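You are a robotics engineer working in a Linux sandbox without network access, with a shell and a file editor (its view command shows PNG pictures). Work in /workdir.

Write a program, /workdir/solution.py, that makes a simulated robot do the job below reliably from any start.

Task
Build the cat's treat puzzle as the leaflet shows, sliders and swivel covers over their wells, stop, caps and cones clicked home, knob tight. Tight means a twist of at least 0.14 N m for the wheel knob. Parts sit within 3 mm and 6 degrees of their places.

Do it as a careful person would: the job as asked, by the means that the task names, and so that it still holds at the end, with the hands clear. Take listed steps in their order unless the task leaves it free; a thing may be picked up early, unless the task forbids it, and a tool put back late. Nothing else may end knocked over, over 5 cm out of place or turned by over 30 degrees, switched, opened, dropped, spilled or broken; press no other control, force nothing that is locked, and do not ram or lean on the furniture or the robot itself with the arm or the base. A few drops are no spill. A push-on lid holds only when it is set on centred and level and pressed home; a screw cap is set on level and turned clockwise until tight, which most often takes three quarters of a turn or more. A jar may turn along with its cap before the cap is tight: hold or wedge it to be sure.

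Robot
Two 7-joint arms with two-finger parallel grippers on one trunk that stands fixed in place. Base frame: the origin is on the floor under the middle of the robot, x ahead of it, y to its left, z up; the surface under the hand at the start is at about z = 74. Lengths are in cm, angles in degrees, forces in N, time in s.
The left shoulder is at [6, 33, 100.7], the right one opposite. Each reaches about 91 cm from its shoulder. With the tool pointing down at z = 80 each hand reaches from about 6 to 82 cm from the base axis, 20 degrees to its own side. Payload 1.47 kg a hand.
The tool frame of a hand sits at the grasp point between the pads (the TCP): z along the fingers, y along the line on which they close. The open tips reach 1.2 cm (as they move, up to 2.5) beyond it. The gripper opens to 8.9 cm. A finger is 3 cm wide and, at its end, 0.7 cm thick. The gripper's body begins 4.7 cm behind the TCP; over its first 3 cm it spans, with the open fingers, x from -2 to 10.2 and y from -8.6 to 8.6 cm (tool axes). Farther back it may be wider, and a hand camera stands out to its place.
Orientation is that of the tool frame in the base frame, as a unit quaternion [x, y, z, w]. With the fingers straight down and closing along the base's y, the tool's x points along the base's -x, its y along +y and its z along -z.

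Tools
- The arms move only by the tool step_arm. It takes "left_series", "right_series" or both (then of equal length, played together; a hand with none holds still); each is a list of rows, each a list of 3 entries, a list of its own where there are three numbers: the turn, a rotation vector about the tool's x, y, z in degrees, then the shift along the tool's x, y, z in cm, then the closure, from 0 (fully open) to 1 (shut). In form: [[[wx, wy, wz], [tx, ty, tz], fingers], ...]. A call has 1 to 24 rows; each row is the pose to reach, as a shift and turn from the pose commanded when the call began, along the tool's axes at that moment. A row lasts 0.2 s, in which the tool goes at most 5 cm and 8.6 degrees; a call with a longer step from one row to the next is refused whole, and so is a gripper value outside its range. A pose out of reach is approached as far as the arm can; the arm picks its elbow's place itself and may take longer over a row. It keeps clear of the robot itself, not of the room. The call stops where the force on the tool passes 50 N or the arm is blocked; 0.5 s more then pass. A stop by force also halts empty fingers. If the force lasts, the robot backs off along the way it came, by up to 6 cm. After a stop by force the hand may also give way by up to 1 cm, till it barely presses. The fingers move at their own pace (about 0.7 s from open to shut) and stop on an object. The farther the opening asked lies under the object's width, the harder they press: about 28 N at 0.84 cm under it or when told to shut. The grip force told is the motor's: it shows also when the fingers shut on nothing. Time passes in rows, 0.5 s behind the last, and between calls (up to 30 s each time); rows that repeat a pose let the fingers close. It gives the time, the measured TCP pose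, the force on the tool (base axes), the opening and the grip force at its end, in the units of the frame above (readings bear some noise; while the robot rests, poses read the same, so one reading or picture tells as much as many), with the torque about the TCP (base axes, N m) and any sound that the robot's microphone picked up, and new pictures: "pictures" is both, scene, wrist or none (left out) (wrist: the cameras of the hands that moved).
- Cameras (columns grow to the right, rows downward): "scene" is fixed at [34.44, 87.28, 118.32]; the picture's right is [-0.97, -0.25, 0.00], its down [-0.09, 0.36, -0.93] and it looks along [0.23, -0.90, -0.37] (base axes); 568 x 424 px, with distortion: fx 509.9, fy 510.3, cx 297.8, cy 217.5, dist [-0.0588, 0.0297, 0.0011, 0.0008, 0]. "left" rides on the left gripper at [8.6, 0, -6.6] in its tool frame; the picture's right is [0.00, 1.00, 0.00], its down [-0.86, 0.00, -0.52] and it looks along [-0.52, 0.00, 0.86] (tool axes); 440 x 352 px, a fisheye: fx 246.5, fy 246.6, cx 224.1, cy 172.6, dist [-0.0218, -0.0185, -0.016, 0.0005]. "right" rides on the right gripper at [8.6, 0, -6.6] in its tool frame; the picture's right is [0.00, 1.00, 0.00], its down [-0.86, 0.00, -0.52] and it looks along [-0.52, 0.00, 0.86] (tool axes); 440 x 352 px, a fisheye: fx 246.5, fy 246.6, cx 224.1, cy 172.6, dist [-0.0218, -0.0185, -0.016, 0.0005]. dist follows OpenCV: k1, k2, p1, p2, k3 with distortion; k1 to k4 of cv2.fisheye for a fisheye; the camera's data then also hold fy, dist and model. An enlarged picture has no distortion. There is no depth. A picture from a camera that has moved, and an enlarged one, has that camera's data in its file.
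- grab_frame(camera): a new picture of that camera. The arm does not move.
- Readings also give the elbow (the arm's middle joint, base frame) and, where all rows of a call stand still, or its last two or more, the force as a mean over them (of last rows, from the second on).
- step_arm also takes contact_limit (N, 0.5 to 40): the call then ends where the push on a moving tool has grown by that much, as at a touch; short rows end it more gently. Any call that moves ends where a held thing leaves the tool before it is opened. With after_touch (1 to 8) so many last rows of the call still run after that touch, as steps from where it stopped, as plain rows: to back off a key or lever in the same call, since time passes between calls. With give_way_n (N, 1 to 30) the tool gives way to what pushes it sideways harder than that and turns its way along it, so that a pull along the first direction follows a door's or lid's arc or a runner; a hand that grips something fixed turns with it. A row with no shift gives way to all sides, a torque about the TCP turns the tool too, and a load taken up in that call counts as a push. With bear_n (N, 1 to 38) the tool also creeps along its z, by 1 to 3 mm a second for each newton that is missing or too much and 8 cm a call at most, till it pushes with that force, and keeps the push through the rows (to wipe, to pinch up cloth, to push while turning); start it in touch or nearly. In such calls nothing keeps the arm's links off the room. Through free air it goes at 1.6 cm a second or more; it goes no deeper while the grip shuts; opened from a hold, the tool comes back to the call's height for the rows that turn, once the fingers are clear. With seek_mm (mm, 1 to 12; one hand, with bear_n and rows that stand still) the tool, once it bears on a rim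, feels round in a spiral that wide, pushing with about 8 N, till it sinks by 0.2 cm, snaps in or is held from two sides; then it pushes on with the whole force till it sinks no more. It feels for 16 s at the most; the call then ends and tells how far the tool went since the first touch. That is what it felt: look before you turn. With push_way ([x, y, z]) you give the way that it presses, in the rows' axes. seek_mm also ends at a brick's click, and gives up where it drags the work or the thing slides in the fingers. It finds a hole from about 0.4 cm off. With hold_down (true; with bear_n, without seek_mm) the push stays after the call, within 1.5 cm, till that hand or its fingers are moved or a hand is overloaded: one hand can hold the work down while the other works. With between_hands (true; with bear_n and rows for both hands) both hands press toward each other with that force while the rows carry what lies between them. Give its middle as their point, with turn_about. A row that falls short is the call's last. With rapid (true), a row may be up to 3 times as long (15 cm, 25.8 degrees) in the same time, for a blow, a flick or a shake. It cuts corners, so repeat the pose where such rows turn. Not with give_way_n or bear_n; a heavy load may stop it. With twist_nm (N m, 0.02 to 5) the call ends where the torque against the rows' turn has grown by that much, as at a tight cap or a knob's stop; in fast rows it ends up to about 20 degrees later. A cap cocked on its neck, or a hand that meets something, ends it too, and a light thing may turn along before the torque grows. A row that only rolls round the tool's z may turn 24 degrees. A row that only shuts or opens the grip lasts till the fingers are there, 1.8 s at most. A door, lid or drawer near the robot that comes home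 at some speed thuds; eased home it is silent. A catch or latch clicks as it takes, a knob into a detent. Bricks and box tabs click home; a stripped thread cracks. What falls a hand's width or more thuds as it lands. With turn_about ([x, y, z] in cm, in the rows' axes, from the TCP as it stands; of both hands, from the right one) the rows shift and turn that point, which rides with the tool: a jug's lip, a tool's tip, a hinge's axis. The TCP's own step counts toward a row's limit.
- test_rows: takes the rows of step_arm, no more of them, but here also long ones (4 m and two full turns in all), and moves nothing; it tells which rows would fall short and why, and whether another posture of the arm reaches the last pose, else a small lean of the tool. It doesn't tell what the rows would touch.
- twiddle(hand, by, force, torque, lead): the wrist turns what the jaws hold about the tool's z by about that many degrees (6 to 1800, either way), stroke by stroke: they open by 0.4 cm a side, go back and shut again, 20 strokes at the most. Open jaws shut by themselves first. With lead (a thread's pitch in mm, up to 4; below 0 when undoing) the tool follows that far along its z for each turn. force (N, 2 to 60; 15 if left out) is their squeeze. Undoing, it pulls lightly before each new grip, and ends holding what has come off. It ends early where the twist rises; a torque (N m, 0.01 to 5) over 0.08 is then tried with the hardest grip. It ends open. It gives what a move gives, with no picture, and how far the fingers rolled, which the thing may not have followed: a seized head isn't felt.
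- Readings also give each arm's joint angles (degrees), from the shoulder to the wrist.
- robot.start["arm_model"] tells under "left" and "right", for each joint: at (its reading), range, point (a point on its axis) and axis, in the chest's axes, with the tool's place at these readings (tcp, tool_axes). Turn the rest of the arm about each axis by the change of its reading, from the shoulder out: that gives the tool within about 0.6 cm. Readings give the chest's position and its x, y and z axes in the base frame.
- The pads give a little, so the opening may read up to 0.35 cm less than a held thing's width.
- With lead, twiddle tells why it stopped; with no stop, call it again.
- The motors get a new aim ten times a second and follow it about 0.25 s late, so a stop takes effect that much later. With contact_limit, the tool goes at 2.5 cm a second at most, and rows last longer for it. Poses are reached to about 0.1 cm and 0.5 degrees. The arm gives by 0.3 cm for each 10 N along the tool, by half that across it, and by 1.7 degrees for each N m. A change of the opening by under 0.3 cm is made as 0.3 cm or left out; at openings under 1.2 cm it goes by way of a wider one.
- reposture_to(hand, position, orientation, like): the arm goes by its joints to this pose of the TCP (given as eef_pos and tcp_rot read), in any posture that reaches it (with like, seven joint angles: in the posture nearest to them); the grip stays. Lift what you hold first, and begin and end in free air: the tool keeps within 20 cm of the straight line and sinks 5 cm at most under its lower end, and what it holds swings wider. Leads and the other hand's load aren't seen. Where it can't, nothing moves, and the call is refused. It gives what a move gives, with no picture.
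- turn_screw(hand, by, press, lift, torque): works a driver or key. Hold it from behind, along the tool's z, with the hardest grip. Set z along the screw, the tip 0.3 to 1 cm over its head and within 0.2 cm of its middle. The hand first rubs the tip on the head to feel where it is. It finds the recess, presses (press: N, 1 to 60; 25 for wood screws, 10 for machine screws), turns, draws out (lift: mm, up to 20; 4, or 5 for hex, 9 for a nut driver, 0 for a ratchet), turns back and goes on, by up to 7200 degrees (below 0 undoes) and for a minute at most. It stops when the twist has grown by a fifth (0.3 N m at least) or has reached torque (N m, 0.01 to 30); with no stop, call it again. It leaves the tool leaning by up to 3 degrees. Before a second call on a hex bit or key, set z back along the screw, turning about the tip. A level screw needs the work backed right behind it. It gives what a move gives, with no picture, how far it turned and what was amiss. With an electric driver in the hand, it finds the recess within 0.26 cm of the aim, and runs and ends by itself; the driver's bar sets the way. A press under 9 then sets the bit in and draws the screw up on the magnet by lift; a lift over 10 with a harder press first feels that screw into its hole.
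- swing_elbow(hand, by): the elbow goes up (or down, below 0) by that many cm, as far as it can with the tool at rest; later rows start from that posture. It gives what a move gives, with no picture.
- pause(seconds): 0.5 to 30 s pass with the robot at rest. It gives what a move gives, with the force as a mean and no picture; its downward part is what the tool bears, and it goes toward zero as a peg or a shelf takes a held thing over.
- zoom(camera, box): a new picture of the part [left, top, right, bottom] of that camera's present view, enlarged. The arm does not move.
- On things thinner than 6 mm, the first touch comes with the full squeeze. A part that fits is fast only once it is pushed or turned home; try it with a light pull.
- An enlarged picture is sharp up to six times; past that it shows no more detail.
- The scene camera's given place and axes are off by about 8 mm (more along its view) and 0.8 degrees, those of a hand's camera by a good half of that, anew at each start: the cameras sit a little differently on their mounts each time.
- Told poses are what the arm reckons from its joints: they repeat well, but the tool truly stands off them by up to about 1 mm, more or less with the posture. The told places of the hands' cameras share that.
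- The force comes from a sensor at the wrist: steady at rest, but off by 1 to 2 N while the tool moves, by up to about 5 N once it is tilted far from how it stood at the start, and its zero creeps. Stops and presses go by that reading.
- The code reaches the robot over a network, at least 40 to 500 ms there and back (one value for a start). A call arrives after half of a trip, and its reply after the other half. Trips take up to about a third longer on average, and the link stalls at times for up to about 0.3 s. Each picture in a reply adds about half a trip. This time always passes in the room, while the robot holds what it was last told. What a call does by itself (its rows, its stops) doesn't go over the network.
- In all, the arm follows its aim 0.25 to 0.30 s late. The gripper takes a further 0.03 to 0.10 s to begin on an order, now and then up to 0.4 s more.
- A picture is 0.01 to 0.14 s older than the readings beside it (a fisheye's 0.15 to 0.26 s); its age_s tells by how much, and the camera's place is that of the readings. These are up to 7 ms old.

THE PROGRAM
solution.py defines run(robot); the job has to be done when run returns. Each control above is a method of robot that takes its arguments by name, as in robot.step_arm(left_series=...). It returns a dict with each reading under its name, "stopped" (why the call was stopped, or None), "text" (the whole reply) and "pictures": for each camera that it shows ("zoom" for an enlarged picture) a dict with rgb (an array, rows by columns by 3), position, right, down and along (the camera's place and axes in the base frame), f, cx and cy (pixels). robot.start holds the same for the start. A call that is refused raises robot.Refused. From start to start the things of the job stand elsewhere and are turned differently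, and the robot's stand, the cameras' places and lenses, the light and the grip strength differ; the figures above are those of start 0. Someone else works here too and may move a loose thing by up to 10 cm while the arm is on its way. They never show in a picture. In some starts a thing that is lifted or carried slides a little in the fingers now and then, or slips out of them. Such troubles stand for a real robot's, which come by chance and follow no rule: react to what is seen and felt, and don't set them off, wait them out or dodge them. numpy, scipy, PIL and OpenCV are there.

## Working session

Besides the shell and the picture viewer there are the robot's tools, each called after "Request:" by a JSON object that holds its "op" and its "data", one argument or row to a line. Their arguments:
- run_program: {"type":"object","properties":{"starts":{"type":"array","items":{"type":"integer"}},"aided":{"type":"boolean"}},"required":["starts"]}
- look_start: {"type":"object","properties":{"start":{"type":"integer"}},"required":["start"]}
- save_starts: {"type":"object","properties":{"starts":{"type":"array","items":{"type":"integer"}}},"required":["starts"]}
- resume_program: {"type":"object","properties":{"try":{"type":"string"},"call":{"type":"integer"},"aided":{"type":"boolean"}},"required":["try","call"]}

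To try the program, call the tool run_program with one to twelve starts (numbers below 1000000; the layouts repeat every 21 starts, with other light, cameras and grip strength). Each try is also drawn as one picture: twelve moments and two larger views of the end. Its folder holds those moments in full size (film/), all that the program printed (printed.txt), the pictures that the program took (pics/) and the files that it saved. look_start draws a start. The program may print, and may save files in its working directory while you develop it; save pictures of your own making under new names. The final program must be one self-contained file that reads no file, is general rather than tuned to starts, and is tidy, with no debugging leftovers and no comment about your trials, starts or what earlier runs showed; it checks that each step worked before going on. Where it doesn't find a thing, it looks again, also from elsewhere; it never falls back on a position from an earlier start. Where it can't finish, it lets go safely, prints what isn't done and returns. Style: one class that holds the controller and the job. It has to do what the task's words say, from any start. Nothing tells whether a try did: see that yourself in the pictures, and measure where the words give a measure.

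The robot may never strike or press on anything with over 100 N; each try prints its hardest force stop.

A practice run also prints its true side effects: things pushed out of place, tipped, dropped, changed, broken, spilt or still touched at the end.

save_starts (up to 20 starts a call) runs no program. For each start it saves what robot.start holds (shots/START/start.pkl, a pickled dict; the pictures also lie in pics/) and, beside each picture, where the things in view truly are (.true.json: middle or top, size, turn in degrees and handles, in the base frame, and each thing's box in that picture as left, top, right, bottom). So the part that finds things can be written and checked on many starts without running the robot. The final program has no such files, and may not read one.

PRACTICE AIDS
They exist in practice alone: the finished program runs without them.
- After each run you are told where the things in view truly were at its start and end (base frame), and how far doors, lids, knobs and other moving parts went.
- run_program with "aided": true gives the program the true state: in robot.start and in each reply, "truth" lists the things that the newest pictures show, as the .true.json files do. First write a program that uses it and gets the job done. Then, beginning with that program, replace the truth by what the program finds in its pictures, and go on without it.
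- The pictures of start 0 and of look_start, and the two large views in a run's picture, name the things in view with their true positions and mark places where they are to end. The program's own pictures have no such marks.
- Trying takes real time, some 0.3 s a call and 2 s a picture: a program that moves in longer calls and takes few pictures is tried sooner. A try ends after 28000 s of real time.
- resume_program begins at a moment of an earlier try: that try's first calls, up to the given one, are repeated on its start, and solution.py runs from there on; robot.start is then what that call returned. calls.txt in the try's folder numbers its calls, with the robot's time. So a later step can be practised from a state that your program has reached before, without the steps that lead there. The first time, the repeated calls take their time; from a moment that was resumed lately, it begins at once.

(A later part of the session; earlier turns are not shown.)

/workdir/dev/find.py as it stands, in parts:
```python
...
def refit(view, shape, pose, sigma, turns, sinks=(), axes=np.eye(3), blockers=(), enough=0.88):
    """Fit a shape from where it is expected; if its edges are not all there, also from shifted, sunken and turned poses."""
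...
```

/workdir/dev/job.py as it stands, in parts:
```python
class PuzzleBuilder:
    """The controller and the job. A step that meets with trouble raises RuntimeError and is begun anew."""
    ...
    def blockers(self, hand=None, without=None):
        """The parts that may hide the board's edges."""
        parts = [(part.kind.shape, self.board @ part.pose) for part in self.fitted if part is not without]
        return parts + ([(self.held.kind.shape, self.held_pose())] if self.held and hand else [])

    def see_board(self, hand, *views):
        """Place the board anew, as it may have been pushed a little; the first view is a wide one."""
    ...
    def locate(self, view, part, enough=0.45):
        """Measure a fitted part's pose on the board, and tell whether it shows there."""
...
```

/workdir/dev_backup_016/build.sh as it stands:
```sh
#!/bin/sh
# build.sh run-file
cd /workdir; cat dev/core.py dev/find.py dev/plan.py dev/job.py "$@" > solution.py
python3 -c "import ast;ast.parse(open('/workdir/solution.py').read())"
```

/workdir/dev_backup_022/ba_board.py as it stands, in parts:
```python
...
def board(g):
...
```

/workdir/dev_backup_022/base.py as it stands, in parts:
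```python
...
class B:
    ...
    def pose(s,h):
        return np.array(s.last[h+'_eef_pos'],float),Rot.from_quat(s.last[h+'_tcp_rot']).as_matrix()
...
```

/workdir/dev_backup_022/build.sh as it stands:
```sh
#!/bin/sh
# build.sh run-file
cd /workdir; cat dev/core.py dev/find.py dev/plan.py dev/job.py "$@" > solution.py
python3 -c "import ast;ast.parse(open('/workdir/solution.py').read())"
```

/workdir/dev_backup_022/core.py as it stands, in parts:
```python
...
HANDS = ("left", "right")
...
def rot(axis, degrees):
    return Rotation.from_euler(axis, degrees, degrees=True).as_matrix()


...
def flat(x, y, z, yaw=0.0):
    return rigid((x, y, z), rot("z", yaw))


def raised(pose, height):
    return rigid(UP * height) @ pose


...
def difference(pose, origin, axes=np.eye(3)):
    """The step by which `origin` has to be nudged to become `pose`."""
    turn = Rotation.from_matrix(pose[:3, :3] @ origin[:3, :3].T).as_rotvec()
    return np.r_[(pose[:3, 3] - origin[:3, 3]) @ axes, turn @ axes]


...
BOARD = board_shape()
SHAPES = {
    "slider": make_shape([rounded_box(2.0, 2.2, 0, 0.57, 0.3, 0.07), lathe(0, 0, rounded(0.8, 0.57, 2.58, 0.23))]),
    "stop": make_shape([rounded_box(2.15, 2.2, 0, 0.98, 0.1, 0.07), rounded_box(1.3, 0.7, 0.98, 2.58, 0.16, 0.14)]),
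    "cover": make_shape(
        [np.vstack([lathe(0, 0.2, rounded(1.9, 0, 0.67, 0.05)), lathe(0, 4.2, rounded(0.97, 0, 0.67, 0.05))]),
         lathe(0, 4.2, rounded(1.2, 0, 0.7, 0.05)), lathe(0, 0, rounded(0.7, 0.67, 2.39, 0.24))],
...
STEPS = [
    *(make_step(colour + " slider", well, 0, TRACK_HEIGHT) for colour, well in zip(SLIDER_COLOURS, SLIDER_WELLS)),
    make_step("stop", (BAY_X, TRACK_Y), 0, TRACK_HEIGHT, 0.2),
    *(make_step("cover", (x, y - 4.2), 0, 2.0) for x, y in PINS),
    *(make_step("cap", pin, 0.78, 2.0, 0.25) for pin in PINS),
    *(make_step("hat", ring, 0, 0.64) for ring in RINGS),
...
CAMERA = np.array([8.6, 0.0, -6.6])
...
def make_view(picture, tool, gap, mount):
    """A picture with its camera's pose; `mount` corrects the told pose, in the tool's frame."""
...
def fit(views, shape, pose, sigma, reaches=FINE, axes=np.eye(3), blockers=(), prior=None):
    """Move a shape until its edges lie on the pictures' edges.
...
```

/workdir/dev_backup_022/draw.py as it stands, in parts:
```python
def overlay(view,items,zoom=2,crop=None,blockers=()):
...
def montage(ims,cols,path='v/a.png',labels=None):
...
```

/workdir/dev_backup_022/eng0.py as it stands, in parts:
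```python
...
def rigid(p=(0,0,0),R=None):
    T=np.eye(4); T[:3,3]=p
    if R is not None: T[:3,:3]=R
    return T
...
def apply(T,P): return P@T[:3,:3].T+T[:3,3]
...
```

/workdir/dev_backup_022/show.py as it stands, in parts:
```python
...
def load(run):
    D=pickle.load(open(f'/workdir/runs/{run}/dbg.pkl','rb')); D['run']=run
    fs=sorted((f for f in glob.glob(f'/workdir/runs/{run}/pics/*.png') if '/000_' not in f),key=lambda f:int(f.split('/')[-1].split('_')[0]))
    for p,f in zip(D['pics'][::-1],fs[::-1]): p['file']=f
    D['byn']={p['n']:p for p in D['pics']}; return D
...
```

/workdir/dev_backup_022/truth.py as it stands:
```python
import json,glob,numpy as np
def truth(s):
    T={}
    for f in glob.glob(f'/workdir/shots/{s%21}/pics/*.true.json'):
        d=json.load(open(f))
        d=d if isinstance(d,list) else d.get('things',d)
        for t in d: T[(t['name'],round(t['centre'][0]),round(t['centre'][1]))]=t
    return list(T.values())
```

View /workdir/runs/024_start46/film.png

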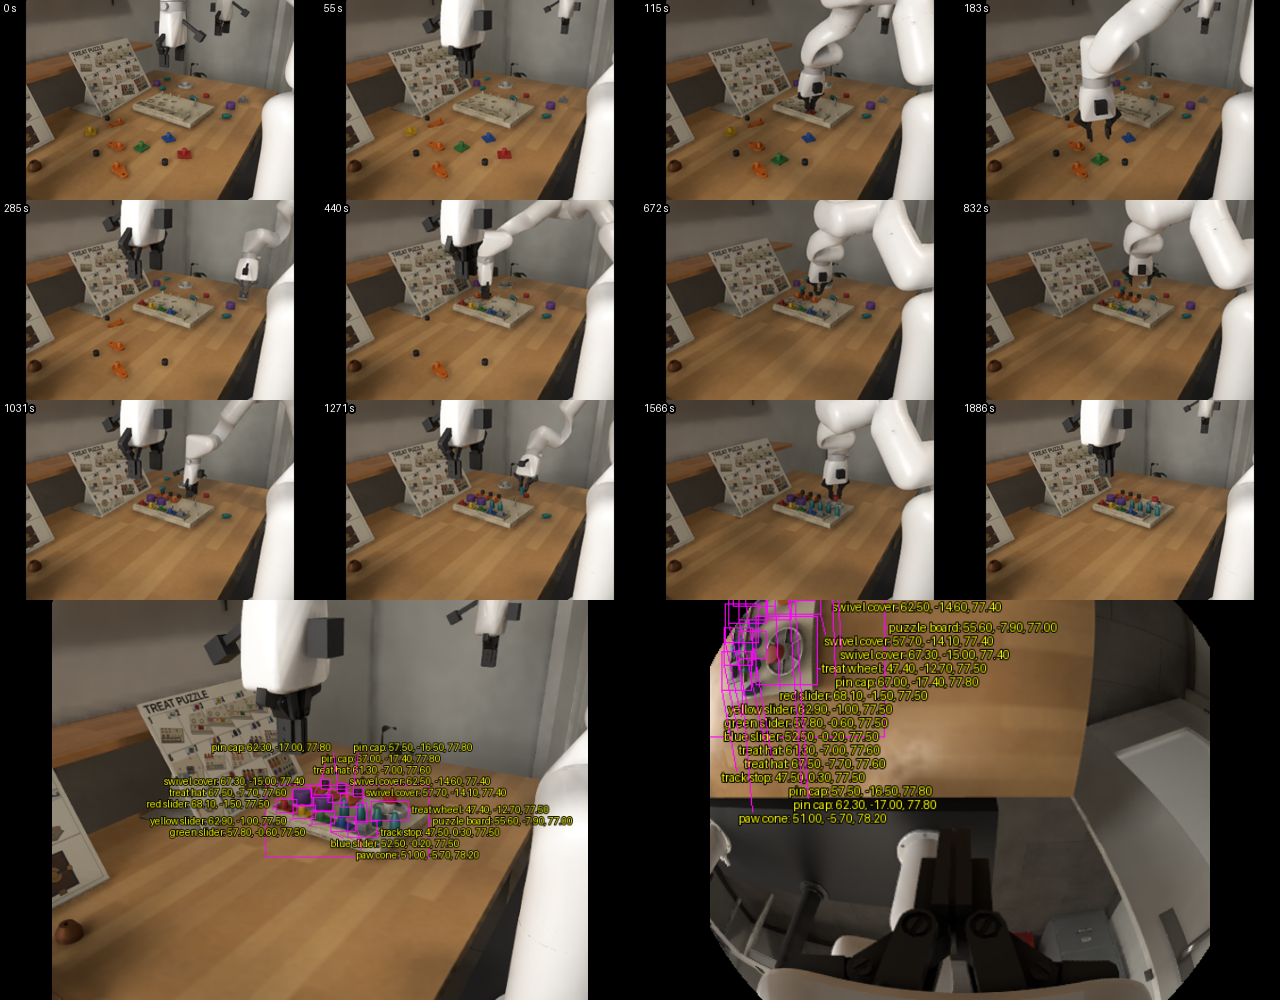

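```bash
cd /workdir; cat > dev/check.py <<'E'
# check.py: true end poses (typed in from the replies) against the places on the board
import numpy as np,sys
from scipy.optimize import least_squares
def check(name,txt):
    v=[list(map(float,p.split())) for p in txt.split(';')]
    bx,by,byaw=v[0]; sl,cov,hat,wheel,stop,cap,cone=v[1:5],v[5:8],v[8:10],v[10:11],v[11:12],v[12:15],v[15:16]
    PINS=[(-12.2+4.8*i,8.4) for i in range(3)]
    G=[(sl,[(-11.8+5.2*i,-7.53) for i in range(4)],180),(cov,[(x,8.4-4.2+1.85) for x,_ in PINS],360),(hat,[(-11.8,-1.32),(-5.6,-1.32)],0),(wheel,[(7.8,5.36)],0),(stop,[(8.76,-7.53)],180),(cap,PINS,0),(cone,[(.6+4.2*i,-1.82) for i in range(4)],0)]
    def errs(x):
        c,s=np.cos(np.radians(x[2])),np.sin(np.radians(x[2])); out=[]
        for k,(ps,goals,per) in enumerate(G):
            for j,p in enumerate(ps):
                d=np.array(p[:2])-x[:2]; q=np.array([c*d[0]+s*d[1],-s*d[0]+c*d[1]])
                g=goals[j] if k==0 else min(goals,key=lambda g:np.linalg.norm(q-g))
                out.append((k,q-g,(p[2]-x[2]+per/2)%per-per/2 if per else 0))
        return out
    r=least_squares(lambda x:np.r_[np.concatenate([e for k,e,_ in errs(x) if k in(3,5,6)]),x[0]-bx,x[1]-by],[bx,by,byaw]).x
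    E=errs(r); names='slider cover hat wheel stop cap cone'.split()
    print(name,'yaw %.1f'%r[2],' '.join('%s %.1fmm/%.0f°'%(names[k],10*max(np.linalg.norm(e) for kk,e,_ in E if kk==k),max(abs(t) for kk,_,t in E if kk==k)) for k in range(7)))
for line in open(sys.argv[1]):
    n,t=line.strip().split(':'); check(n,t)
E
cat > dev/end024.txt <<'E'
42:46.0 -0.2 7;35.4 -9.2 -173;40.4 -8.5 7;45.6 -7.9 -173;50.7 -7.2 -173;33.2 4.3 7;42.7 5.4 8;37.9 4.9 7;40.7 -2.2;34.5 -3.0;53.0 6.1;55.7 -6.6 -173;32.9 6.6;42.4 7.8;37.6 7.2;59.3 -0.4
44:59.0 0.8 -5;46.7 -5.7 175;51.8 -6.1 -5;57.0 -6.6 176;62.1 -6.9 176;52.2 7.4 -3;56.9 7.1 -3;47.2 7.8 -4;47.1 0.5;53.4 0.0;67.2 5.6;67.2 -7.4 176;47.5 10.2;57.0 9.4;52.2 9.8;59.4 -1.0
48:65.9 4.5 -90;58.6 16.3 90;58.5 11.1 -90;58.4 6.0 -91;58.5 0.7 90;72.1 16.7 -91;72.0 7.1 -90;72.1 11.9 -90;64.7 10.0;64.8 16.2;71.3 -3.3;58.4 -4.3 91;74.4 16.6;74.4 11.8;74.4 7.0;64.1 -0.3
52:71.6 3.8 -90;64.0 15.5 -90;64.1 10.3 -90;64.1 5.1 -90;64.1 -0.1 -90;77.7 11.2 -90;77.6 16.0 -90;77.7 6.4 -90;70.3 15.7;70.3 9.4;77.0 -4.0;64.1 -5.1 -91;80.0 6.4;79.9 11.2;79.9 16.0;69.8 -1.0
53:69.3 -3.7 -89;61.6 8.0 90;61.6 2.7 -90;61.7 -2.4 -89;61.9 -7.6 91;75.2 3.8 -88;75.2 -1.0 -89;75.1 8.6 -89;67.8 8.1;67.9 2.0;74.9 -11.4;61.9 -12.6 -89;77.4 8.7;77.6 -0.9;77.5 3.9;67.5 -8.5
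43:54.9 5.1 7;44.2 -3.9 -172;49.4 -3.2 7;54.6 -2.5 7;59.7 -1.9 7;42.1 9.5 8;46.9 10.2 8;51.6 10.8 8;43.4 2.3;49.6 3.1;62.0 11.4;64.7 -1.2 -173;46.5 12.4;51.3 13.1;41.7 11.8;64.1 4.4
45:47.7 -5.4 5;36.6 -14.0 5;41.8 -13.4 5;47.1 -13.0 4;52.3 -12.5 6;44.6 0.4 6;39.8 -0.1 5;35.0 -0.6 6;42.2 -7.2;36.2 -7.8;55.0 0.8;57.2 -12.0 -174;39.5 2.3;44.3 2.7;34.8 1.8;48.5 -7.1
46:55.6 -7.9 175;68.1 -1.5 -4;62.9 -1.0 -5;57.8 -0.6 -4;52.5 -0.2 -5;62.5 -14.6 175;57.7 -14.1 174;67.3 -15.0 175;61.3 -7.0;67.5 -7.7;47.4 -12.7;47.5 0.3 -5;67.0 -17.4;57.5 -16.5;62.3 -17.0;51.0 -5.7
47:57.8 5.4 87;64.8 -6.7 88;65.0 -1.5 88;65.2 3.6 89;65.5 8.8 -93;51.4 -1.7 87;51.2 -6.5 87;51.7 3.1 88;58.8 -0.3;58.5 -6.4;52.8 13.5;65.7 13.9 -93;49.1 -1.6;49.3 3.2;48.8 -6.4;60.2 18.5
54:64.7 -3.5 -90;57.1 8.2 -90;57.2 3.0 -90;57.2 -2.2 -90;57.2 -7.4 91;70.7 8.7 -90;70.7 3.9 -90;70.8 -0.9 -90;63.3 8.3;63.4 2.1;70.1 -11.3;57.2 -12.4 -90;73.0 3.9;73.1 -0.9;73.0 8.7;62.9 -16.7
E
python3 dev/check.py dev/end024.txt
cat > dev/ends.py <<'E'
import sys,glob,cv2,numpy as np
ims=[]
for d in sorted(glob.glob(f'/workdir/runs/{sys.argv[1]}_start*')):
    fs=sorted((f for f in glob.glob(d+'/pics/*.png') if 'zoom' not in f),key=lambda f:int(f.split('/')[-1].split('_')[0]))
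    im=cv2.imread(fs[-1])[0:270,50:390]; im=cv2.resize(im,None,fx=1.15,fy=1.15,interpolation=cv2.INTER_CUBIC); cv2.putText(im,d.split('start')[1],(4,20),0,.7,(0,255,0),2); ims.append(im)
while len(ims)%4: ims.append(ims[0]*0)
cv2.imwrite('/workdir/v/a.png',np.vstack([np.hstack(ims[i:i+4]) for i in range(0,len(ims),4)]))
E
python3 dev/ends.py 024
```

```text
42 yaw 7.1 slider 1.9mm/0° cover 0.8mm/1° hat 1.0mm/0° wheel 0.7mm/0° stop 0.8mm/0° cap 0.6mm/0° cone 0.3mm/0°
44 yaw -4.5 slider 0.9mm/1° cover 1.5mm/1° hat 1.2mm/0° wheel 0.4mm/0° stop 1.0mm/0° cap 0.5mm/0° cone 0.3mm/0°
48 yaw -90.3 slider 1.1mm/1° cover 0.8mm/1° hat 1.3mm/0° wheel 0.6mm/0° stop 0.7mm/1° cap 0.4mm/0° cone 0.1mm/0°
52 yaw -89.7 slider 0.9mm/0° cover 1.1mm/0° hat 1.7mm/0° wheel 0.1mm/0° stop 0.7mm/1° cap 0.5mm/0° cone 0.4mm/0°
53 yaw -88.7 slider 1.4mm/1° cover 0.8mm/1° hat 1.5mm/0° wheel 0.8mm/0° stop 0.7mm/0° cap 0.2mm/0° cone 0.8mm/0°
43 yaw 7.4 slider 1.2mm/1° cover 1.3mm/1° hat 0.9mm/0° wheel 0.3mm/0° stop 1.3mm/0° cap 0.5mm/0° cone 0.3mm/0°
45 yaw 5.7 slider 1.5mm/2° cover 0.6mm/1° hat 0.9mm/0° wheel 0.6mm/0° stop 0.2mm/0° cap 0.5mm/0° cone 0.1mm/0°
46 yaw 175.1 slider 1.4mm/1° cover 1.1mm/1° hat 1.2mm/0° wheel 0.8mm/0° stop 0.4mm/0° cap 0.6mm/0° cone 0.3mm/0°
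47 yaw 87.4 slider 0.8mm/2° cover 0.7mm/1° hat 0.8mm/0° wheel 0.5mm/0° stop 0.9mm/0° cap 0.4mm/0° cone 0.3mm/0°
54 yaw -89.7 slider 0.9mm/1° cover 0.8mm/0° hat 0.7mm/0° wheel 0.3mm/0° stop 0.8mm/0° cap 0.5mm/0° cone 0.3mm/0°
```

View /workdir/v/a.png

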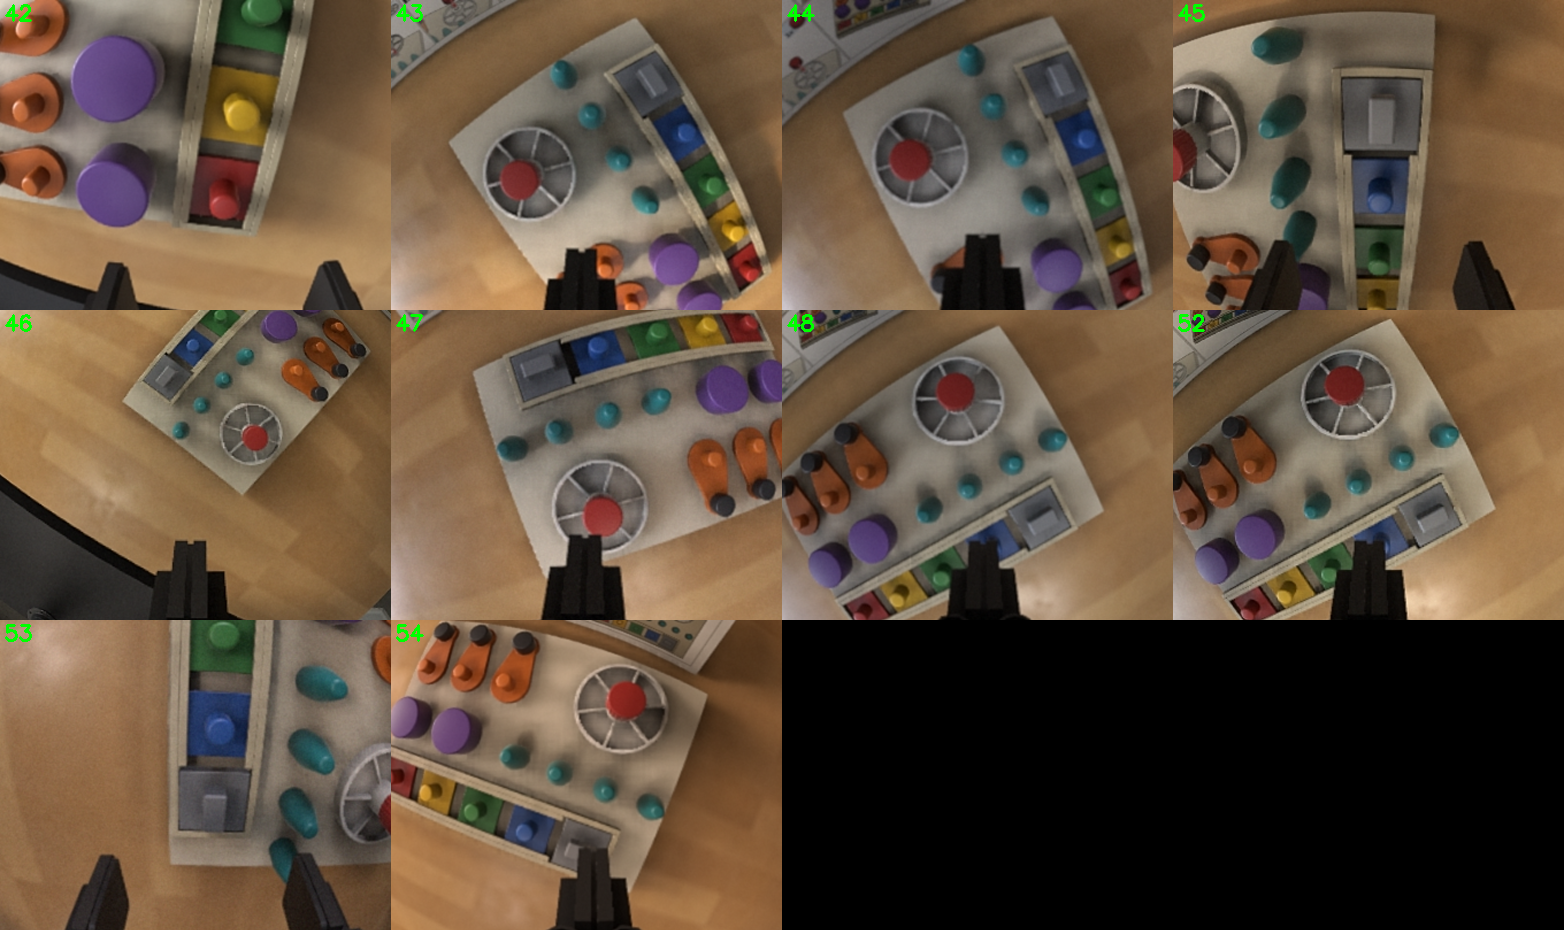

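```bash
cd /workdir
cat dev/run_full.py; sh dev/build.sh dev/debug.py dev/run_full.py
```

```text
def run(robot):
    S=instrument(robot); b=PuzzleBuilder(robot); t=time.time()
    import builtins
    globals()['print']=lambda *a,**k:(builtins.print(*a,**k) if 'file' in k or 'rouble' not in str(a[0]) else None)
    try: b.build()
    except Exception: S.say(traceback.format_exc()); print('CRASH')
    finally:
        S.say('END calls',S.n,'real %.0f cpu %.0f'%(time.time()-t,time.process_time())); dump(S,b)
```

Request:
{"op": "run_program", "data": {
  "starts": [46,42,54]
}}

```text
start 46: the program ran to its end; ended at 1287 s after 821 calls; force stops 0; side effects: none; picture: runs/025_start46/film.png
truly, at the start (base frame, cm): puzzle board middle [55.6, -8.0, 77.0], turned 175.0 degrees; red slider middle [35.4, 20.7, 75.3], turned 123.0 degrees; yellow slider middle [72.4, 25.9, 75.3], turned 46.0 degrees; green slider middle [49.8, 24.5, 75.3], turned -12.0 degrees; blue slider middle [44.9, 14.6, 75.3], turned 57.0 degrees; swivel cover middle [57.8, 28.3, 75.2], turned -92.0 degrees; swivel cover middle [47.7, 38.1, 75.2], turned 66.0 degrees; swivel cover middle [68.8, 15.7, 75.2], turned -20.0 degrees; treat hat middle [34.4, -23.8, 75.4], turned 89.0 degrees; treat hat middle [80.5, -33.0, 75.4], turned 119.0 degrees; treat wheel middle [65.9, -40.1, 75.3], turned -95.0 degrees; track stop middle [31.6, -35.1, 75.3], turned 98.0 degrees; pin cap middle [38.4, 28.0, 74.8], turned 6.0 degrees; pin cap middle [74.7, 14.3, 74.8], turned 66.0 degrees; pin cap middle [60.1, 35.5, 74.8], turned 16.0 degrees; paw cone middle [80.4, -44.7, 75.1], turned -139.0 degrees
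truly, at the end (base frame, cm): puzzle board middle [55.5, -8.0, 77.0], turned 175.0 degrees; red slider middle [68.0, -1.6, 77.5], turned -5.0 degrees; yellow slider middle [62.9, -1.1, 77.5], turned -6.0 degrees; green slider middle [57.7, -0.6, 77.5], turned -4.0 degrees; blue slider middle [52.4, -0.2, 77.5], turned -5.0 degrees; swivel cover middle [62.4, -14.7, 77.4], turned 174.0 degrees; swivel cover middle [57.6, -14.2, 77.4], turned 174.0 degrees; swivel cover middle [67.1, -15.0, 77.4], turned 175.0 degrees; treat hat middle [61.2, -7.2, 77.6], turned 101.0 degrees; treat hat middle [67.4, -7.6, 77.6], turned 144.0 degrees; treat wheel middle [47.3, -12.6, 77.5], turned -70.0 degrees; track stop middle [47.4, 0.3, 77.5], turned -5.0 degrees; pin cap middle [66.9, -17.4, 77.8], turned -47.0 degrees; pin cap middle [62.1, -17.0, 77.8], turned -10.0 degrees; pin cap middle [57.3, -16.6, 77.8], turned -75.0 degrees; paw cone middle [50.9, -5.7, 78.2], turned -97.0 degrees
The puzzle is built.

start 42: the program ran to its end; ended at 1397 s after 890 calls; force stops 0; side effects: none; picture: runs/025_start42/film.png
truly, at the start (base frame, cm): puzzle board middle [46.0, -0.3, 77.0], turned 7.0 degrees; red slider middle [44.6, 27.1, 75.3], turned 121.0 degrees; yellow slider middle [68.1, 13.8, 75.3], turned 50.0 degrees; green slider middle [59.8, 25.3, 75.3], turned 105.0 degrees; blue slider middle [71.7, 0.0, 75.3], turned -160.0 degrees; swivel cover middle [38.7, 16.6, 75.2], turned -90.0 degrees; swivel cover middle [68.9, 38.6, 75.2], turned 172.0 degrees; swivel cover middle [74.9, 19.2, 75.2], turned -4.0 degrees; treat hat middle [70.5, -32.7, 75.4], turned -1.0 degrees; treat hat middle [43.5, -20.1, 75.4], turned 62.0 degrees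; treat wheel middle [49.3, -30.9, 75.3], turned -91.0 degrees; track stop middle [67.3, -13.0, 75.3], turned -87.0 degrees; pin cap middle [67.4, 30.8, 74.8], turned -109.0 degrees; pin cap middle [83.2, 28.8, 74.8], turned -100.0 degrees; pin cap middle [73.6, 31.3, 74.8], turned 25.0 degrees; paw cone middle [30.7, -29.5, 75.1], turned 46.0 degrees
truly, at the end (base frame, cm): puzzle board middle [46.0, -0.3, 77.0], turned 7.0 degrees; red slider middle [35.3, -9.1, 77.5], turned -173.0 degrees; yellow slider middle [40.5, -8.5, 77.5], turned 8.0 degrees; green slider middle [45.6, -7.8, 77.5], turned -173.0 degrees; blue slider middle [50.7, -7.3, 77.5], turned -173.0 degrees; swivel cover middle [33.2, 4.2, 77.4], turned 7.0 degrees; swivel cover middle [42.7, 5.4, 77.4], turned 7.0 degrees; swivel cover middle [37.9, 4.8, 77.4], turned 7.0 degrees; treat hat middle [40.7, -2.2, 77.6], turned 36.0 degrees; treat hat middle [34.5, -3.0, 77.6], turned 100.0 degrees; treat wheel middle [53.1, 6.1, 77.5], turned -56.0 degrees; track stop middle [55.7, -6.6, 77.5], turned -173.0 degrees; pin cap middle [32.9, 6.6, 77.8], turned -147.0 degrees; pin cap middle [42.4, 7.8, 77.8], turned -12.0 degrees; pin cap middle [37.6, 7.2, 77.8], turned -73.0 degrees; paw cone middle [55.2, -0.9, 78.2], turned -66.0 degrees
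The puzzle is built.

start 54: the program ran to its end; ended at 1420 s after 825 calls; force stops 0; side effects: none; picture: runs/025_start54/film.png
truly, at the start (base frame, cm): puzzle board middle [64.7, -3.5, 77.0], turned -90.0 degrees; red slider middle [75.0, 32.6, 75.3], turned -78.0 degrees; yellow slider middle [52.9, 23.6, 75.3], turned 20.0 degrees; green slider middle [66.6, 39.5, 75.3], turned -61.0 degrees; blue slider middle [60.0, 26.6, 75.3], turned 69.0 degrees; swivel cover middle [37.8, 17.4, 75.2], turned 138.0 degrees; swivel cover middle [50.4, 37.8, 75.2], turned -175.0 degrees; swivel cover middle [58.4, 16.7, 75.2], turned 88.0 degrees; treat hat middle [71.6, -26.2, 75.4], turned -55.0 degrees; treat hat middle [40.9, -13.3, 75.4], turned -63.0 degrees; treat wheel middle [80.2, -45.9, 75.3], turned -137.0 degrees; track stop middle [43.9, -3.8, 75.3], turned -4.0 degrees; pin cap middle [65.1, 20.5, 74.8], turned 3.0 degrees; pin cap middle [44.9, 31.9, 74.8], turned -54.0 degrees; pin cap middle [49.4, 0.4, 74.8], turned -26.0 degrees; paw cone middle [32.3, -12.7, 75.1], turned -71.0 degrees
truly, at the end (base frame, cm): puzzle board middle [64.7, -3.5, 77.0], turned -90.0 degrees; red slider middle [57.1, 8.2, 77.5], turned 90.0 degrees; yellow slider middle [57.2, 3.0, 77.5], turned -90.0 degrees; green slider middle [57.2, -2.2, 77.5], turned -90.0 degrees; blue slider middle [57.2, -7.5, 77.5], turned -90.0 degrees; swivel cover middle [70.7, 3.9, 77.4], turned -90.0 degrees; swivel cover middle [70.7, 8.8, 77.4], turned -90.0 degrees; swivel cover middle [70.8, -0.9, 77.4], turned -90.0 degrees; treat hat middle [63.3, 8.4, 77.6], turned -37.0 degrees; treat hat middle [63.4, 2.1, 77.6], turned -61.0 degrees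; treat wheel middle [70.1, -11.3, 77.5], turned -78.0 degrees; track stop middle [57.2, -12.4, 77.5], turned -89.0 degrees; pin cap middle [73.0, 3.9, 77.8], turned -52.0 degrees; pin cap middle [73.1, -0.9, 77.8], turned -171.0 degrees; pin cap middle [73.0, 8.7, 77.8], turned -86.0 degrees; paw cone middle [62.9, -16.7, 78.2], turned -134.0 degrees
The puzzle is built.
```

```bash
cd /workdir; cp dev/sol_024.py solution.py; for s in 46 42 54; do grep -E '!!|>> (put|take|rev|has)' runs/025_start$s/log.txt | cut -c1-110 | tr '\n' ';'; echo; done; awk '{printf "%s", ($4=="zoom"?"Z"$1" ":($4=="grab_frame"?"G":($4=="reposture_to"?"R":($4=="step_arm"?".":"-"))))}' runs/024_start46/calls.txt | cut -c380-1650; echo; ls runs/024_start46/pics | sort -n | sed -n '200,212p'; cat $(ls runs/024_start46/pics/*zoom*.json | head -1); cat dev/lib.py | head -50
```

```text
!! travel #591 RuntimeError('the left arm does not get there'); >> review #814;
 >> take_again #147;!! travel #285 RuntimeError('the left arm was stopped in row 11 (left hand): the held thing left the tool; the; >> has_dropped_in #287;!! travel #331 RuntimeError('the left arm was stopped in row 8 (left hand): the held thing left the tool; the ; >> has_dropped_in #333;!! travel #571 RuntimeError('the right arm was stopped in row 4 (right hand): the held thing left the tool; th; >> has_dropped_in #573; >> review #883;
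!! grasp #48 RuntimeError('the fingers did not close on the red slider');!! inspect #51 RuntimeError('the red slider is not where it was'); >> has_dropped_in #51; >> review #817;
G.Z274 .....Z280 G.Z283 G.....Z290 G.R.Z295 .....Z301 G-........R..G.G.Z319 .....Z325 G.Z328 G.....Z335 G.Z338 .....Z344 G.Z347 G.Z350 G.Z353 G.....................Z376 G.R..Z382 ......Z389 G.Z392 G......................Z416 G..Z420 ......-Z428 G.Z431 G.........Z442 G..........Z454 G..........Z466 G.........Z477 G.Z480 G.Z483 G.Z486 G........................Z512 G.Z515 G.Z518 G.Z521 G..R..G.G..R..Z536 G.Z539 G.Z542 G.Z545 G..R..G.G..R..Z560 G.Z563 G.Z566 G.Z569 G..R..G.G..R..Z584 G.Z587 G.Z590 G.Z593 G..R..G.G..R..Z608 G.Z611 G.Z614 G.Z617 G..R..G.G..R.G.G.G.G..R.G.G.G.G.R..Z653 G.Z656 G..R.Z662 .....Z668 G.Z671 G.....Z678 G.Z681 .....Z687 G.Z690 G.....Z697 G.Z700 .....Z706 .....Z712 .....Z718 .....Z724 .....Z730 .....Z736 ............Z749 .......Z757 .....Z763 G.Z766 G.............Z781 G.Z784 ....R...........-..Z804 .......Z812 .....Z818 G.Z821 G...................Z842 G.Z845 .....Z851 .....Z857 ...........Z869 .......Z877 .....Z883 G.Z886 G.............Z901 G.R.-..-.-.-.-R.-..-..-.-R.Z929 ...........Z941 ........Z950 .....Z956 G.Z959 G...................Z980 G.R.Z985 .....Z991 G.Z994 G........Z1004 G.Z1007 .....Z1013 G.Z1016 G......--........-....G.G.Z1043 G.R...--......................................................................................

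394_right.png
396_zoom.json
396_zoom.png
397_right.json
397_right.png
420_zoom.json
420_zoom.png
421_right.json
421_right.png
427_zoom.json
427_zoom.png
434_zoom.json
434_zoom.png
{"position": [35.17, 26.46, 92.67], "right": [0.9992, 0.0395, -0.0053], "down": [0.0387, -0.9335, 0.3563], "along": [0.0092, -0.3561, -0.9344], "f": 864.4, "cx": 241.5, "cy": 262.5, "age_s": 0.211}import sys,pickle,time,glob; sys.path.insert(0,'/workdir/dev')
exec(''.join(open(f'/workdir/dev/{n}.py').read() for n in ('core','find','plan','job','draw')))
from truth import truth
np.set_printoptions(precision=2,suppress=True,linewidth=170)
```

```bash
cd /workdir; cat > dev/t23.py <<'E'
# replay pictures of an uninstrumented run with the mount of an instrumented one
exec(open('/workdir/dev/show.py').read().split("if __name__")[0])
import json
def raw(run,ref):
    D=load(ref); calls=[l.split() for l in open(f'/workdir/runs/{run}/calls.txt')]
    ns=[int(c[0]) for c in calls if c[3] in('zoom','grab_frame')]
    fs=sorted((f for f in glob.glob(f'/workdir/runs/{run}/pics/*.png') if '/000_' not in f),key=lambda f:int(f.split('/')[-1].split('_')[0]))
    F=dict(zip(ns[::-1],fs[::-1])); wide={h:next(p for p in D['pics'] if p['hand']==h and 'dist' in p['picture']) for h in HANDS}
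    def get(n,hand,gap=7):
        j=json.load(open(F[n][:-3]+'json')); w=wide[hand]; lens=make_view(dict(w['picture'],rgb=np.zeros((9,9,3),np.uint8)),w['tool'],gap,np.eye(4))
        k=n if 'zoom' not in F[n] else n+1
        jw=json.load(open(F[k][:-3]+'json')); told=rigid(jw['position'],Rotation.from_matrix(np.stack([jw['right'],jw['down'],jw['along']],1)).as_matrix())
        tool=told@inv(inv(w['tool'])@lens.told)
        pic=dict({**(w['picture'] if k==n else {}),**j},position=apply(tool,CAMERA),rgb=cv2.imread(F[n])[...,::-1])
        v=make_view(pic,tool,gap,D['mount'][hand]); v.table=D['pics'][-1]['wood']; v.n=n; return v
    return D,F,get
if __name__=='__main__':
    D,F,get=raw('024_start46','025_start46'); print([F[n].split('/')[-1] for n in (477,478,512,513,653,654)])
    ims=[cv2.resize(cv2.imread(F[n]),(380,340)) for n in (477,478,512,513,536,537,653,654)]
    cv2.imwrite('/workdir/v/a.png',np.vstack([np.hstack(ims[:4]),np.hstack(ims[4:])]))
E
python3 dev/t23.py
```

```text
['525_zoom.png', '526_left.png', '561_zoom.png', '562_left.png', '707_zoom.png', '708_left.png']
```

View /workdir/v/a.png

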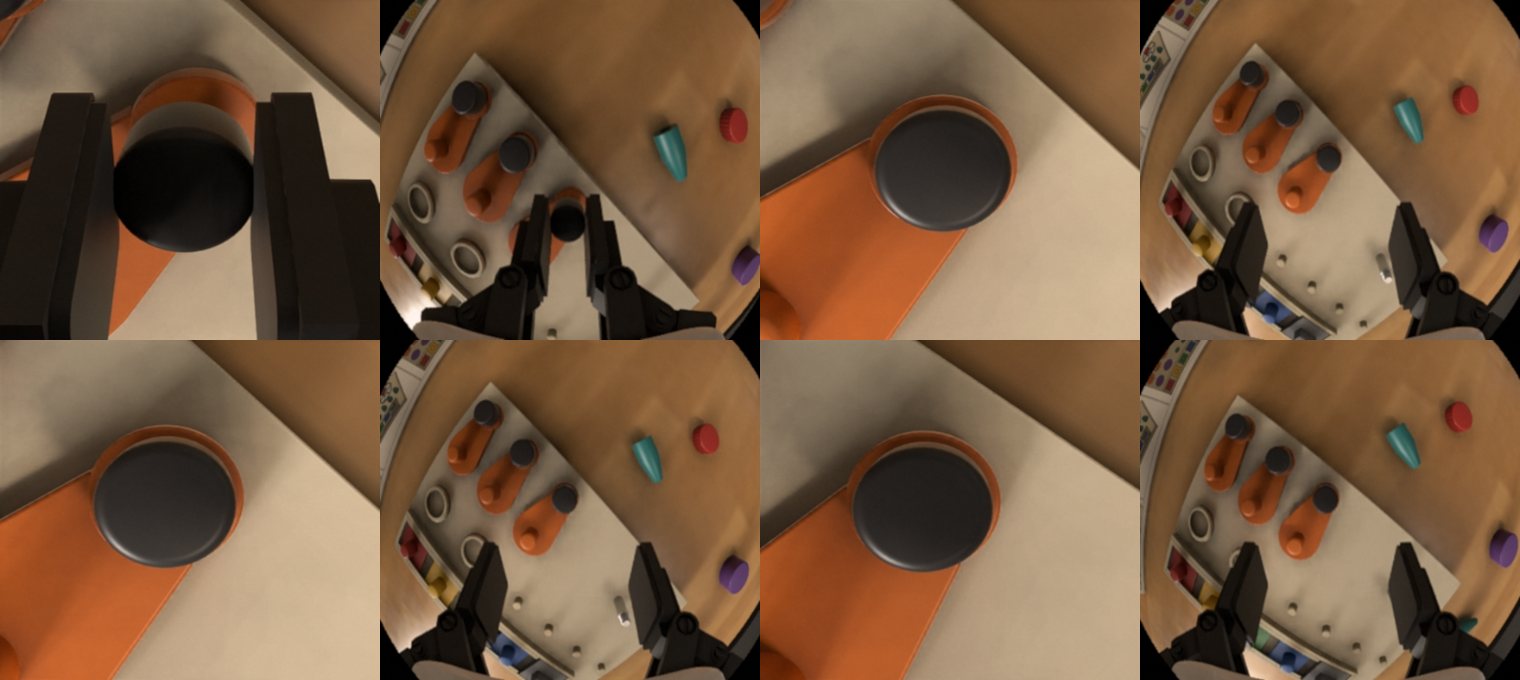

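```bash
cd /workdir; cat > dev/t24.py <<'E'
exec(open('/workdir/dev/t23.py').read().split("if __name__")[0])
D,F,get=raw('024_start46','025_start46')
b=PuzzleBuilder.__new__(PuzzleBuilder); b.table_z=D['pics'][-1]['z']; b.held=None
true=flat(55.6,-7.92,b.table_z+2.2,175.1)
b.fitted=[Record(kind=s.kind,pose=s.pose.copy(),step=s,fast=True) for s in STEPS[:11]]
b.board=true; ims=[]
for n in (512,515,518,521,536,539,560,584,653):
    c,w=get(n,'left'),get(n+1,'left')
    for start in (true,true@flat(0,.3,0),true@flat(0,-.3,0)):
        b.board=start; r0=fit([w,c],BOARD,start,(0.5,0.5,0.08,0.1,0.1,2),blockers=b.blockers())
        b.see_board('left',w,c); p=b.fitted[10]; p.pose=p.step.pose.copy(); ok=b.locate(c,p)
        d=difference(b.board,true,true[:3,:3]); print(n,'first %.2f'%r0.share,'board',d[:3],'%.1f'%np.degrees(d[5]),'cap',(p.pose-p.step.pose)[:3,3],ok,end=' | ' if 0 else '\n')
        if n==512 and start is true: ims+=[overlay(w,[(BOARD,b.board,(0,0,255))],2,blockers=b.blockers()),overlay(c,[(BOARD,b.board,(0,0,255))],1.5,blockers=b.blockers())]
montage(ims,2)
E
python3 dev/t24.py
```

```text
Traceback (most recent call last):
  File "/workdir/dev/t24.py", line 1, in <module>
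    exec(open('/workdir/dev/t23.py').read().split("if __name__")[0])
    ~~~~^^^^^^^^^^^^^^^^^^^^^^^^^^^^^^^^^^^^^^^^^^^^^^^^^^^^^^^^^^^^
  File "<string>", line 2
    exec(open('/workdir/dev/show.py').read().split("
                                                   ^
SyntaxError: unterminated string literal (detected at line 2)
```

View /workdir/v/a.png

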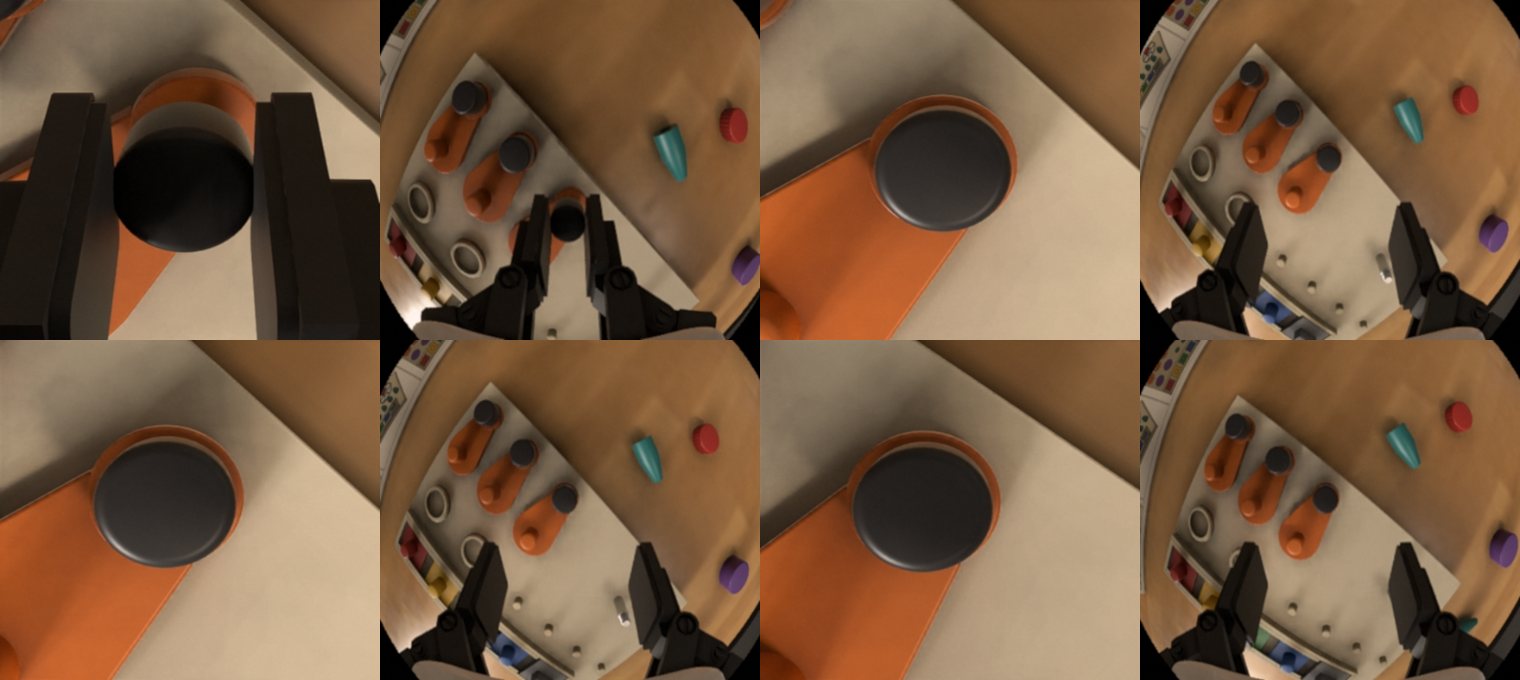

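```bash
cd /workdir; sed -i '1s/.*/exec(open("\/workdir\/dev\/t23.py").read().rsplit("if __name__",1)[0])/' dev/t24.py; python3 dev/t24.py
```

```text
512 first 0.72 board [0.01 0.1  0.03] -0.1 cap [ 0.05  0.   -0.  ] True
512 first 0.73 board [0.   0.1  0.02] -0.1 cap [ 0.05  0.   -0.  ] True
512 first 0.38 board [0.01 0.1  0.03] -0.1 cap [ 0.05  0.   -0.  ] True
515 first 0.72 board [0.01 0.11 0.01] -0.1 cap [ 0.05 -0.   -0.  ] True
515 first 0.72 board [0.   0.11 0.  ] -0.1 cap [ 0.05 -0.   -0.  ] True
515 first 0.33 board [0.   0.11 0.01] -0.1 cap [ 0.05 -0.   -0.  ] True
518 first 0.74 board [0.01 0.13 0.02] -0.1 cap [ 0.05 -0.   -0.  ] True
518 first 0.73 board [0.   0.13 0.02] -0.1 cap [ 0.05 -0.    0.  ] True
518 first 0.35 board [0.01 0.13 0.02] -0.1 cap [ 0.05 -0.   -0.  ] True
521 first 0.74 board [0.02 0.09 0.02] -0.1 cap [ 0.04 -0.   -0.  ] True
521 first 0.73 board [0.01 0.1  0.02] -0.1 cap [ 0.05 -0.01 -0.  ] True
521 first 0.34 board [0.02 0.09 0.02] -0.1 cap [ 0.05 -0.   -0.  ] True
536 first 0.73 board [-0.02  0.1   0.04] -0.1 cap [ 0.06  0.01 -0.01] True
536 first 0.72 board [-0.03  0.11  0.03] -0.1 cap [ 0.07  0.01 -0.01] True
536 first 0.35 board [-0.02  0.1   0.04] -0.1 cap [ 0.06  0.01 -0.01] True
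539 first 0.73 board [0.   0.08 0.02] -0.1 cap [ 0.05 -0.01 -0.  ] True
539 first 0.73 board [0.   0.09 0.02] -0.1 cap [ 0.06 -0.01 -0.  ] True
539 first 0.40 board [0.   0.08 0.02] -0.1 cap [ 0.06 -0.01 -0.  ] True
560 first 0.72 board [-0.   0.1 -0. ] -0.1 cap [ 0.03 -0.02 -0.  ] True
560 first 0.72 board [-0.01  0.11 -0.  ] -0.1 cap [ 0.03 -0.02 -0.  ] True
560 first 0.33 board [-0.   0.1 -0. ] -0.1 cap [ 0.03 -0.02  0.  ] True
584 first 0.75 board [0.02 0.12 0.04] -0.1 cap [ 0.05 -0.01 -0.  ] True
584 first 0.75 board [0.02 0.13 0.04] -0.1 cap [ 0.05 -0.01 -0.  ] True
584 first 0.32 board [0.02 0.13 0.04] -0.1 cap [ 0.05 -0.01 -0.  ] True
653 first 0.74 board [-0.02  0.09  0.01] -0.1 cap [ 0.06 -0.01 -0.  ] True
653 first 0.75 board [-0.02  0.09  0.01] -0.1 cap [ 0.06 -0.01 -0.  ] True
653 first 0.32 board [-0.02  0.09  0.01] -0.1 cap [ 0.06 -0.01 -0.  ] True
```

```bash
cd /workdir; cat > dev/t25.py <<'E'
exec(open("/workdir/dev/t23.py").read().rsplit("if __name__",1)[0])
D,F,get=raw('024_start46','025_start46')
b=PuzzleBuilder.__new__(PuzzleBuilder); b.table_z=D['pics'][-1]['z']; b.held=None
true=flat(55.6,-7.92,b.table_z+2.2,175.1)
b.fitted=[Record(kind=s.kind,pose=s.pose.copy(),step=s,fast=True) for s in STEPS[:11]]
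b.board=true; ims=[]
n=512; c,w=get(n,'left'),get(n+1,'left'); b.see_board('left',w,c); p=b.fitted[10]
for r in (.15,.3,.5):
    out=[]
    for a in range(0,360,45):
        p.pose=rigid(rot('z',a)[:,0]*r)@p.step.pose; b.locate(c,p); e=norm((p.pose-p.step.pose)[:2,3]); sh=fit([c],p.kind.shape,b.board@p.pose,(.01,)*6,(0.05,)).share; out.append('%.2f/%.2f'%(e,sh))
        if e>.25 and len(ims)<1: ims.append(overlay(c,[(p.kind.shape,b.board@p.pose,(0,255,0))],1.2))
    print(r,out)
b.fitted=b.fitted[:10]
for n in (477,480,483,486):
    c,w=get(n,'left',2.0),get(n+1,'left',2.0); b.board=true; b.see_board(None,w,c); sh=SHAPES['cap']
    res=[]
    for dz in (-.3,0,.3):
      for dx in (-.4,0,.4):
        e=b.board@raised(STEPS[10].pose,1.72+dz)@np.eye(4); e=rigid(c.tool[:3,0]*dx)@e
        r=refit(c,sh,e,(0.3,0.1,0.2,1,3,3),[(0,0,-6),(0,0,6),(0,-8,0),(0,8,0)],(0.3,0.6,0.9),c.tool[:3,:3],enough=.85); res.append(r)
    print(n,'tool',c.tool[:3,3],[('%s %.2f'%((inv(b.board)@r.pose-STEPS[10].pose)[:3,3],r.share)) for r in res[::2]])
    if n in(477,486): ims.append(overlay(c,[(sh,max(res,key=lambda r:r.share).pose,(0,255,0))],1.2))
montage(ims,3)
E
python3 dev/t25.py
```

```text
0.15 ['0.05/1.00', '0.14/0.85', '0.15/0.72', '0.05/1.00', '0.14/0.87', '0.05/1.00', '0.05/1.00', '0.05/1.00']
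0.3 ['0.06/1.00', '0.15/0.85', '0.15/0.76', '0.05/1.00', '0.14/0.85', '0.05/1.00', '0.05/1.00', '0.05/1.00']
0.5 ['0.05/1.00', '0.05/1.00', '0.05/1.00', '0.05/1.00', '0.05/1.00', '0.05/1.00', '0.05/1.00', '0.05/1.00']
477 tool [ 57.37 -16.2   81.99] ['[-0.23  0.02  1.3 ] 1.00', '[-0.25  0.06  1.44] 1.00', '[-0.25  0.06  1.47] 1.00', '[-0.24  0.04  1.38] 1.00', '[-0.25  0.04  1.41] 1.00']
480 tool [ 57.16 -16.1   81.98] ['[ 0.05 -0.18  1.3 ] 0.94', '[ 0.02 -0.15  1.44] 1.00', '[-0.01 -0.09  1.59] 0.97', '[ 0.02 -0.16  1.41] 1.00', '[ 0.02 -0.15  1.44] 1.00']
483 tool [ 57.07 -16.13  82.19] ['[ 0.12 -0.09  1.5 ] 1.00', '[ 0.1  -0.06  1.62] 1.00', '[ 0.1  -0.06  1.64] 1.00', '[ 0.1  -0.05  1.68] 1.00', '[ 0.09 -0.04  1.71] 1.00']
486 tool [ 57.19 -16.18  81.89] ['[-0.05 -0.01  1.29] 1.00', '[-0.07  0.05  1.43] 0.86', '[-0.07  0.04  1.5 ] 1.00', '[-0.05  0.01  1.36] 1.00', '[-0.06  0.02  1.4 ] 1.00']
```

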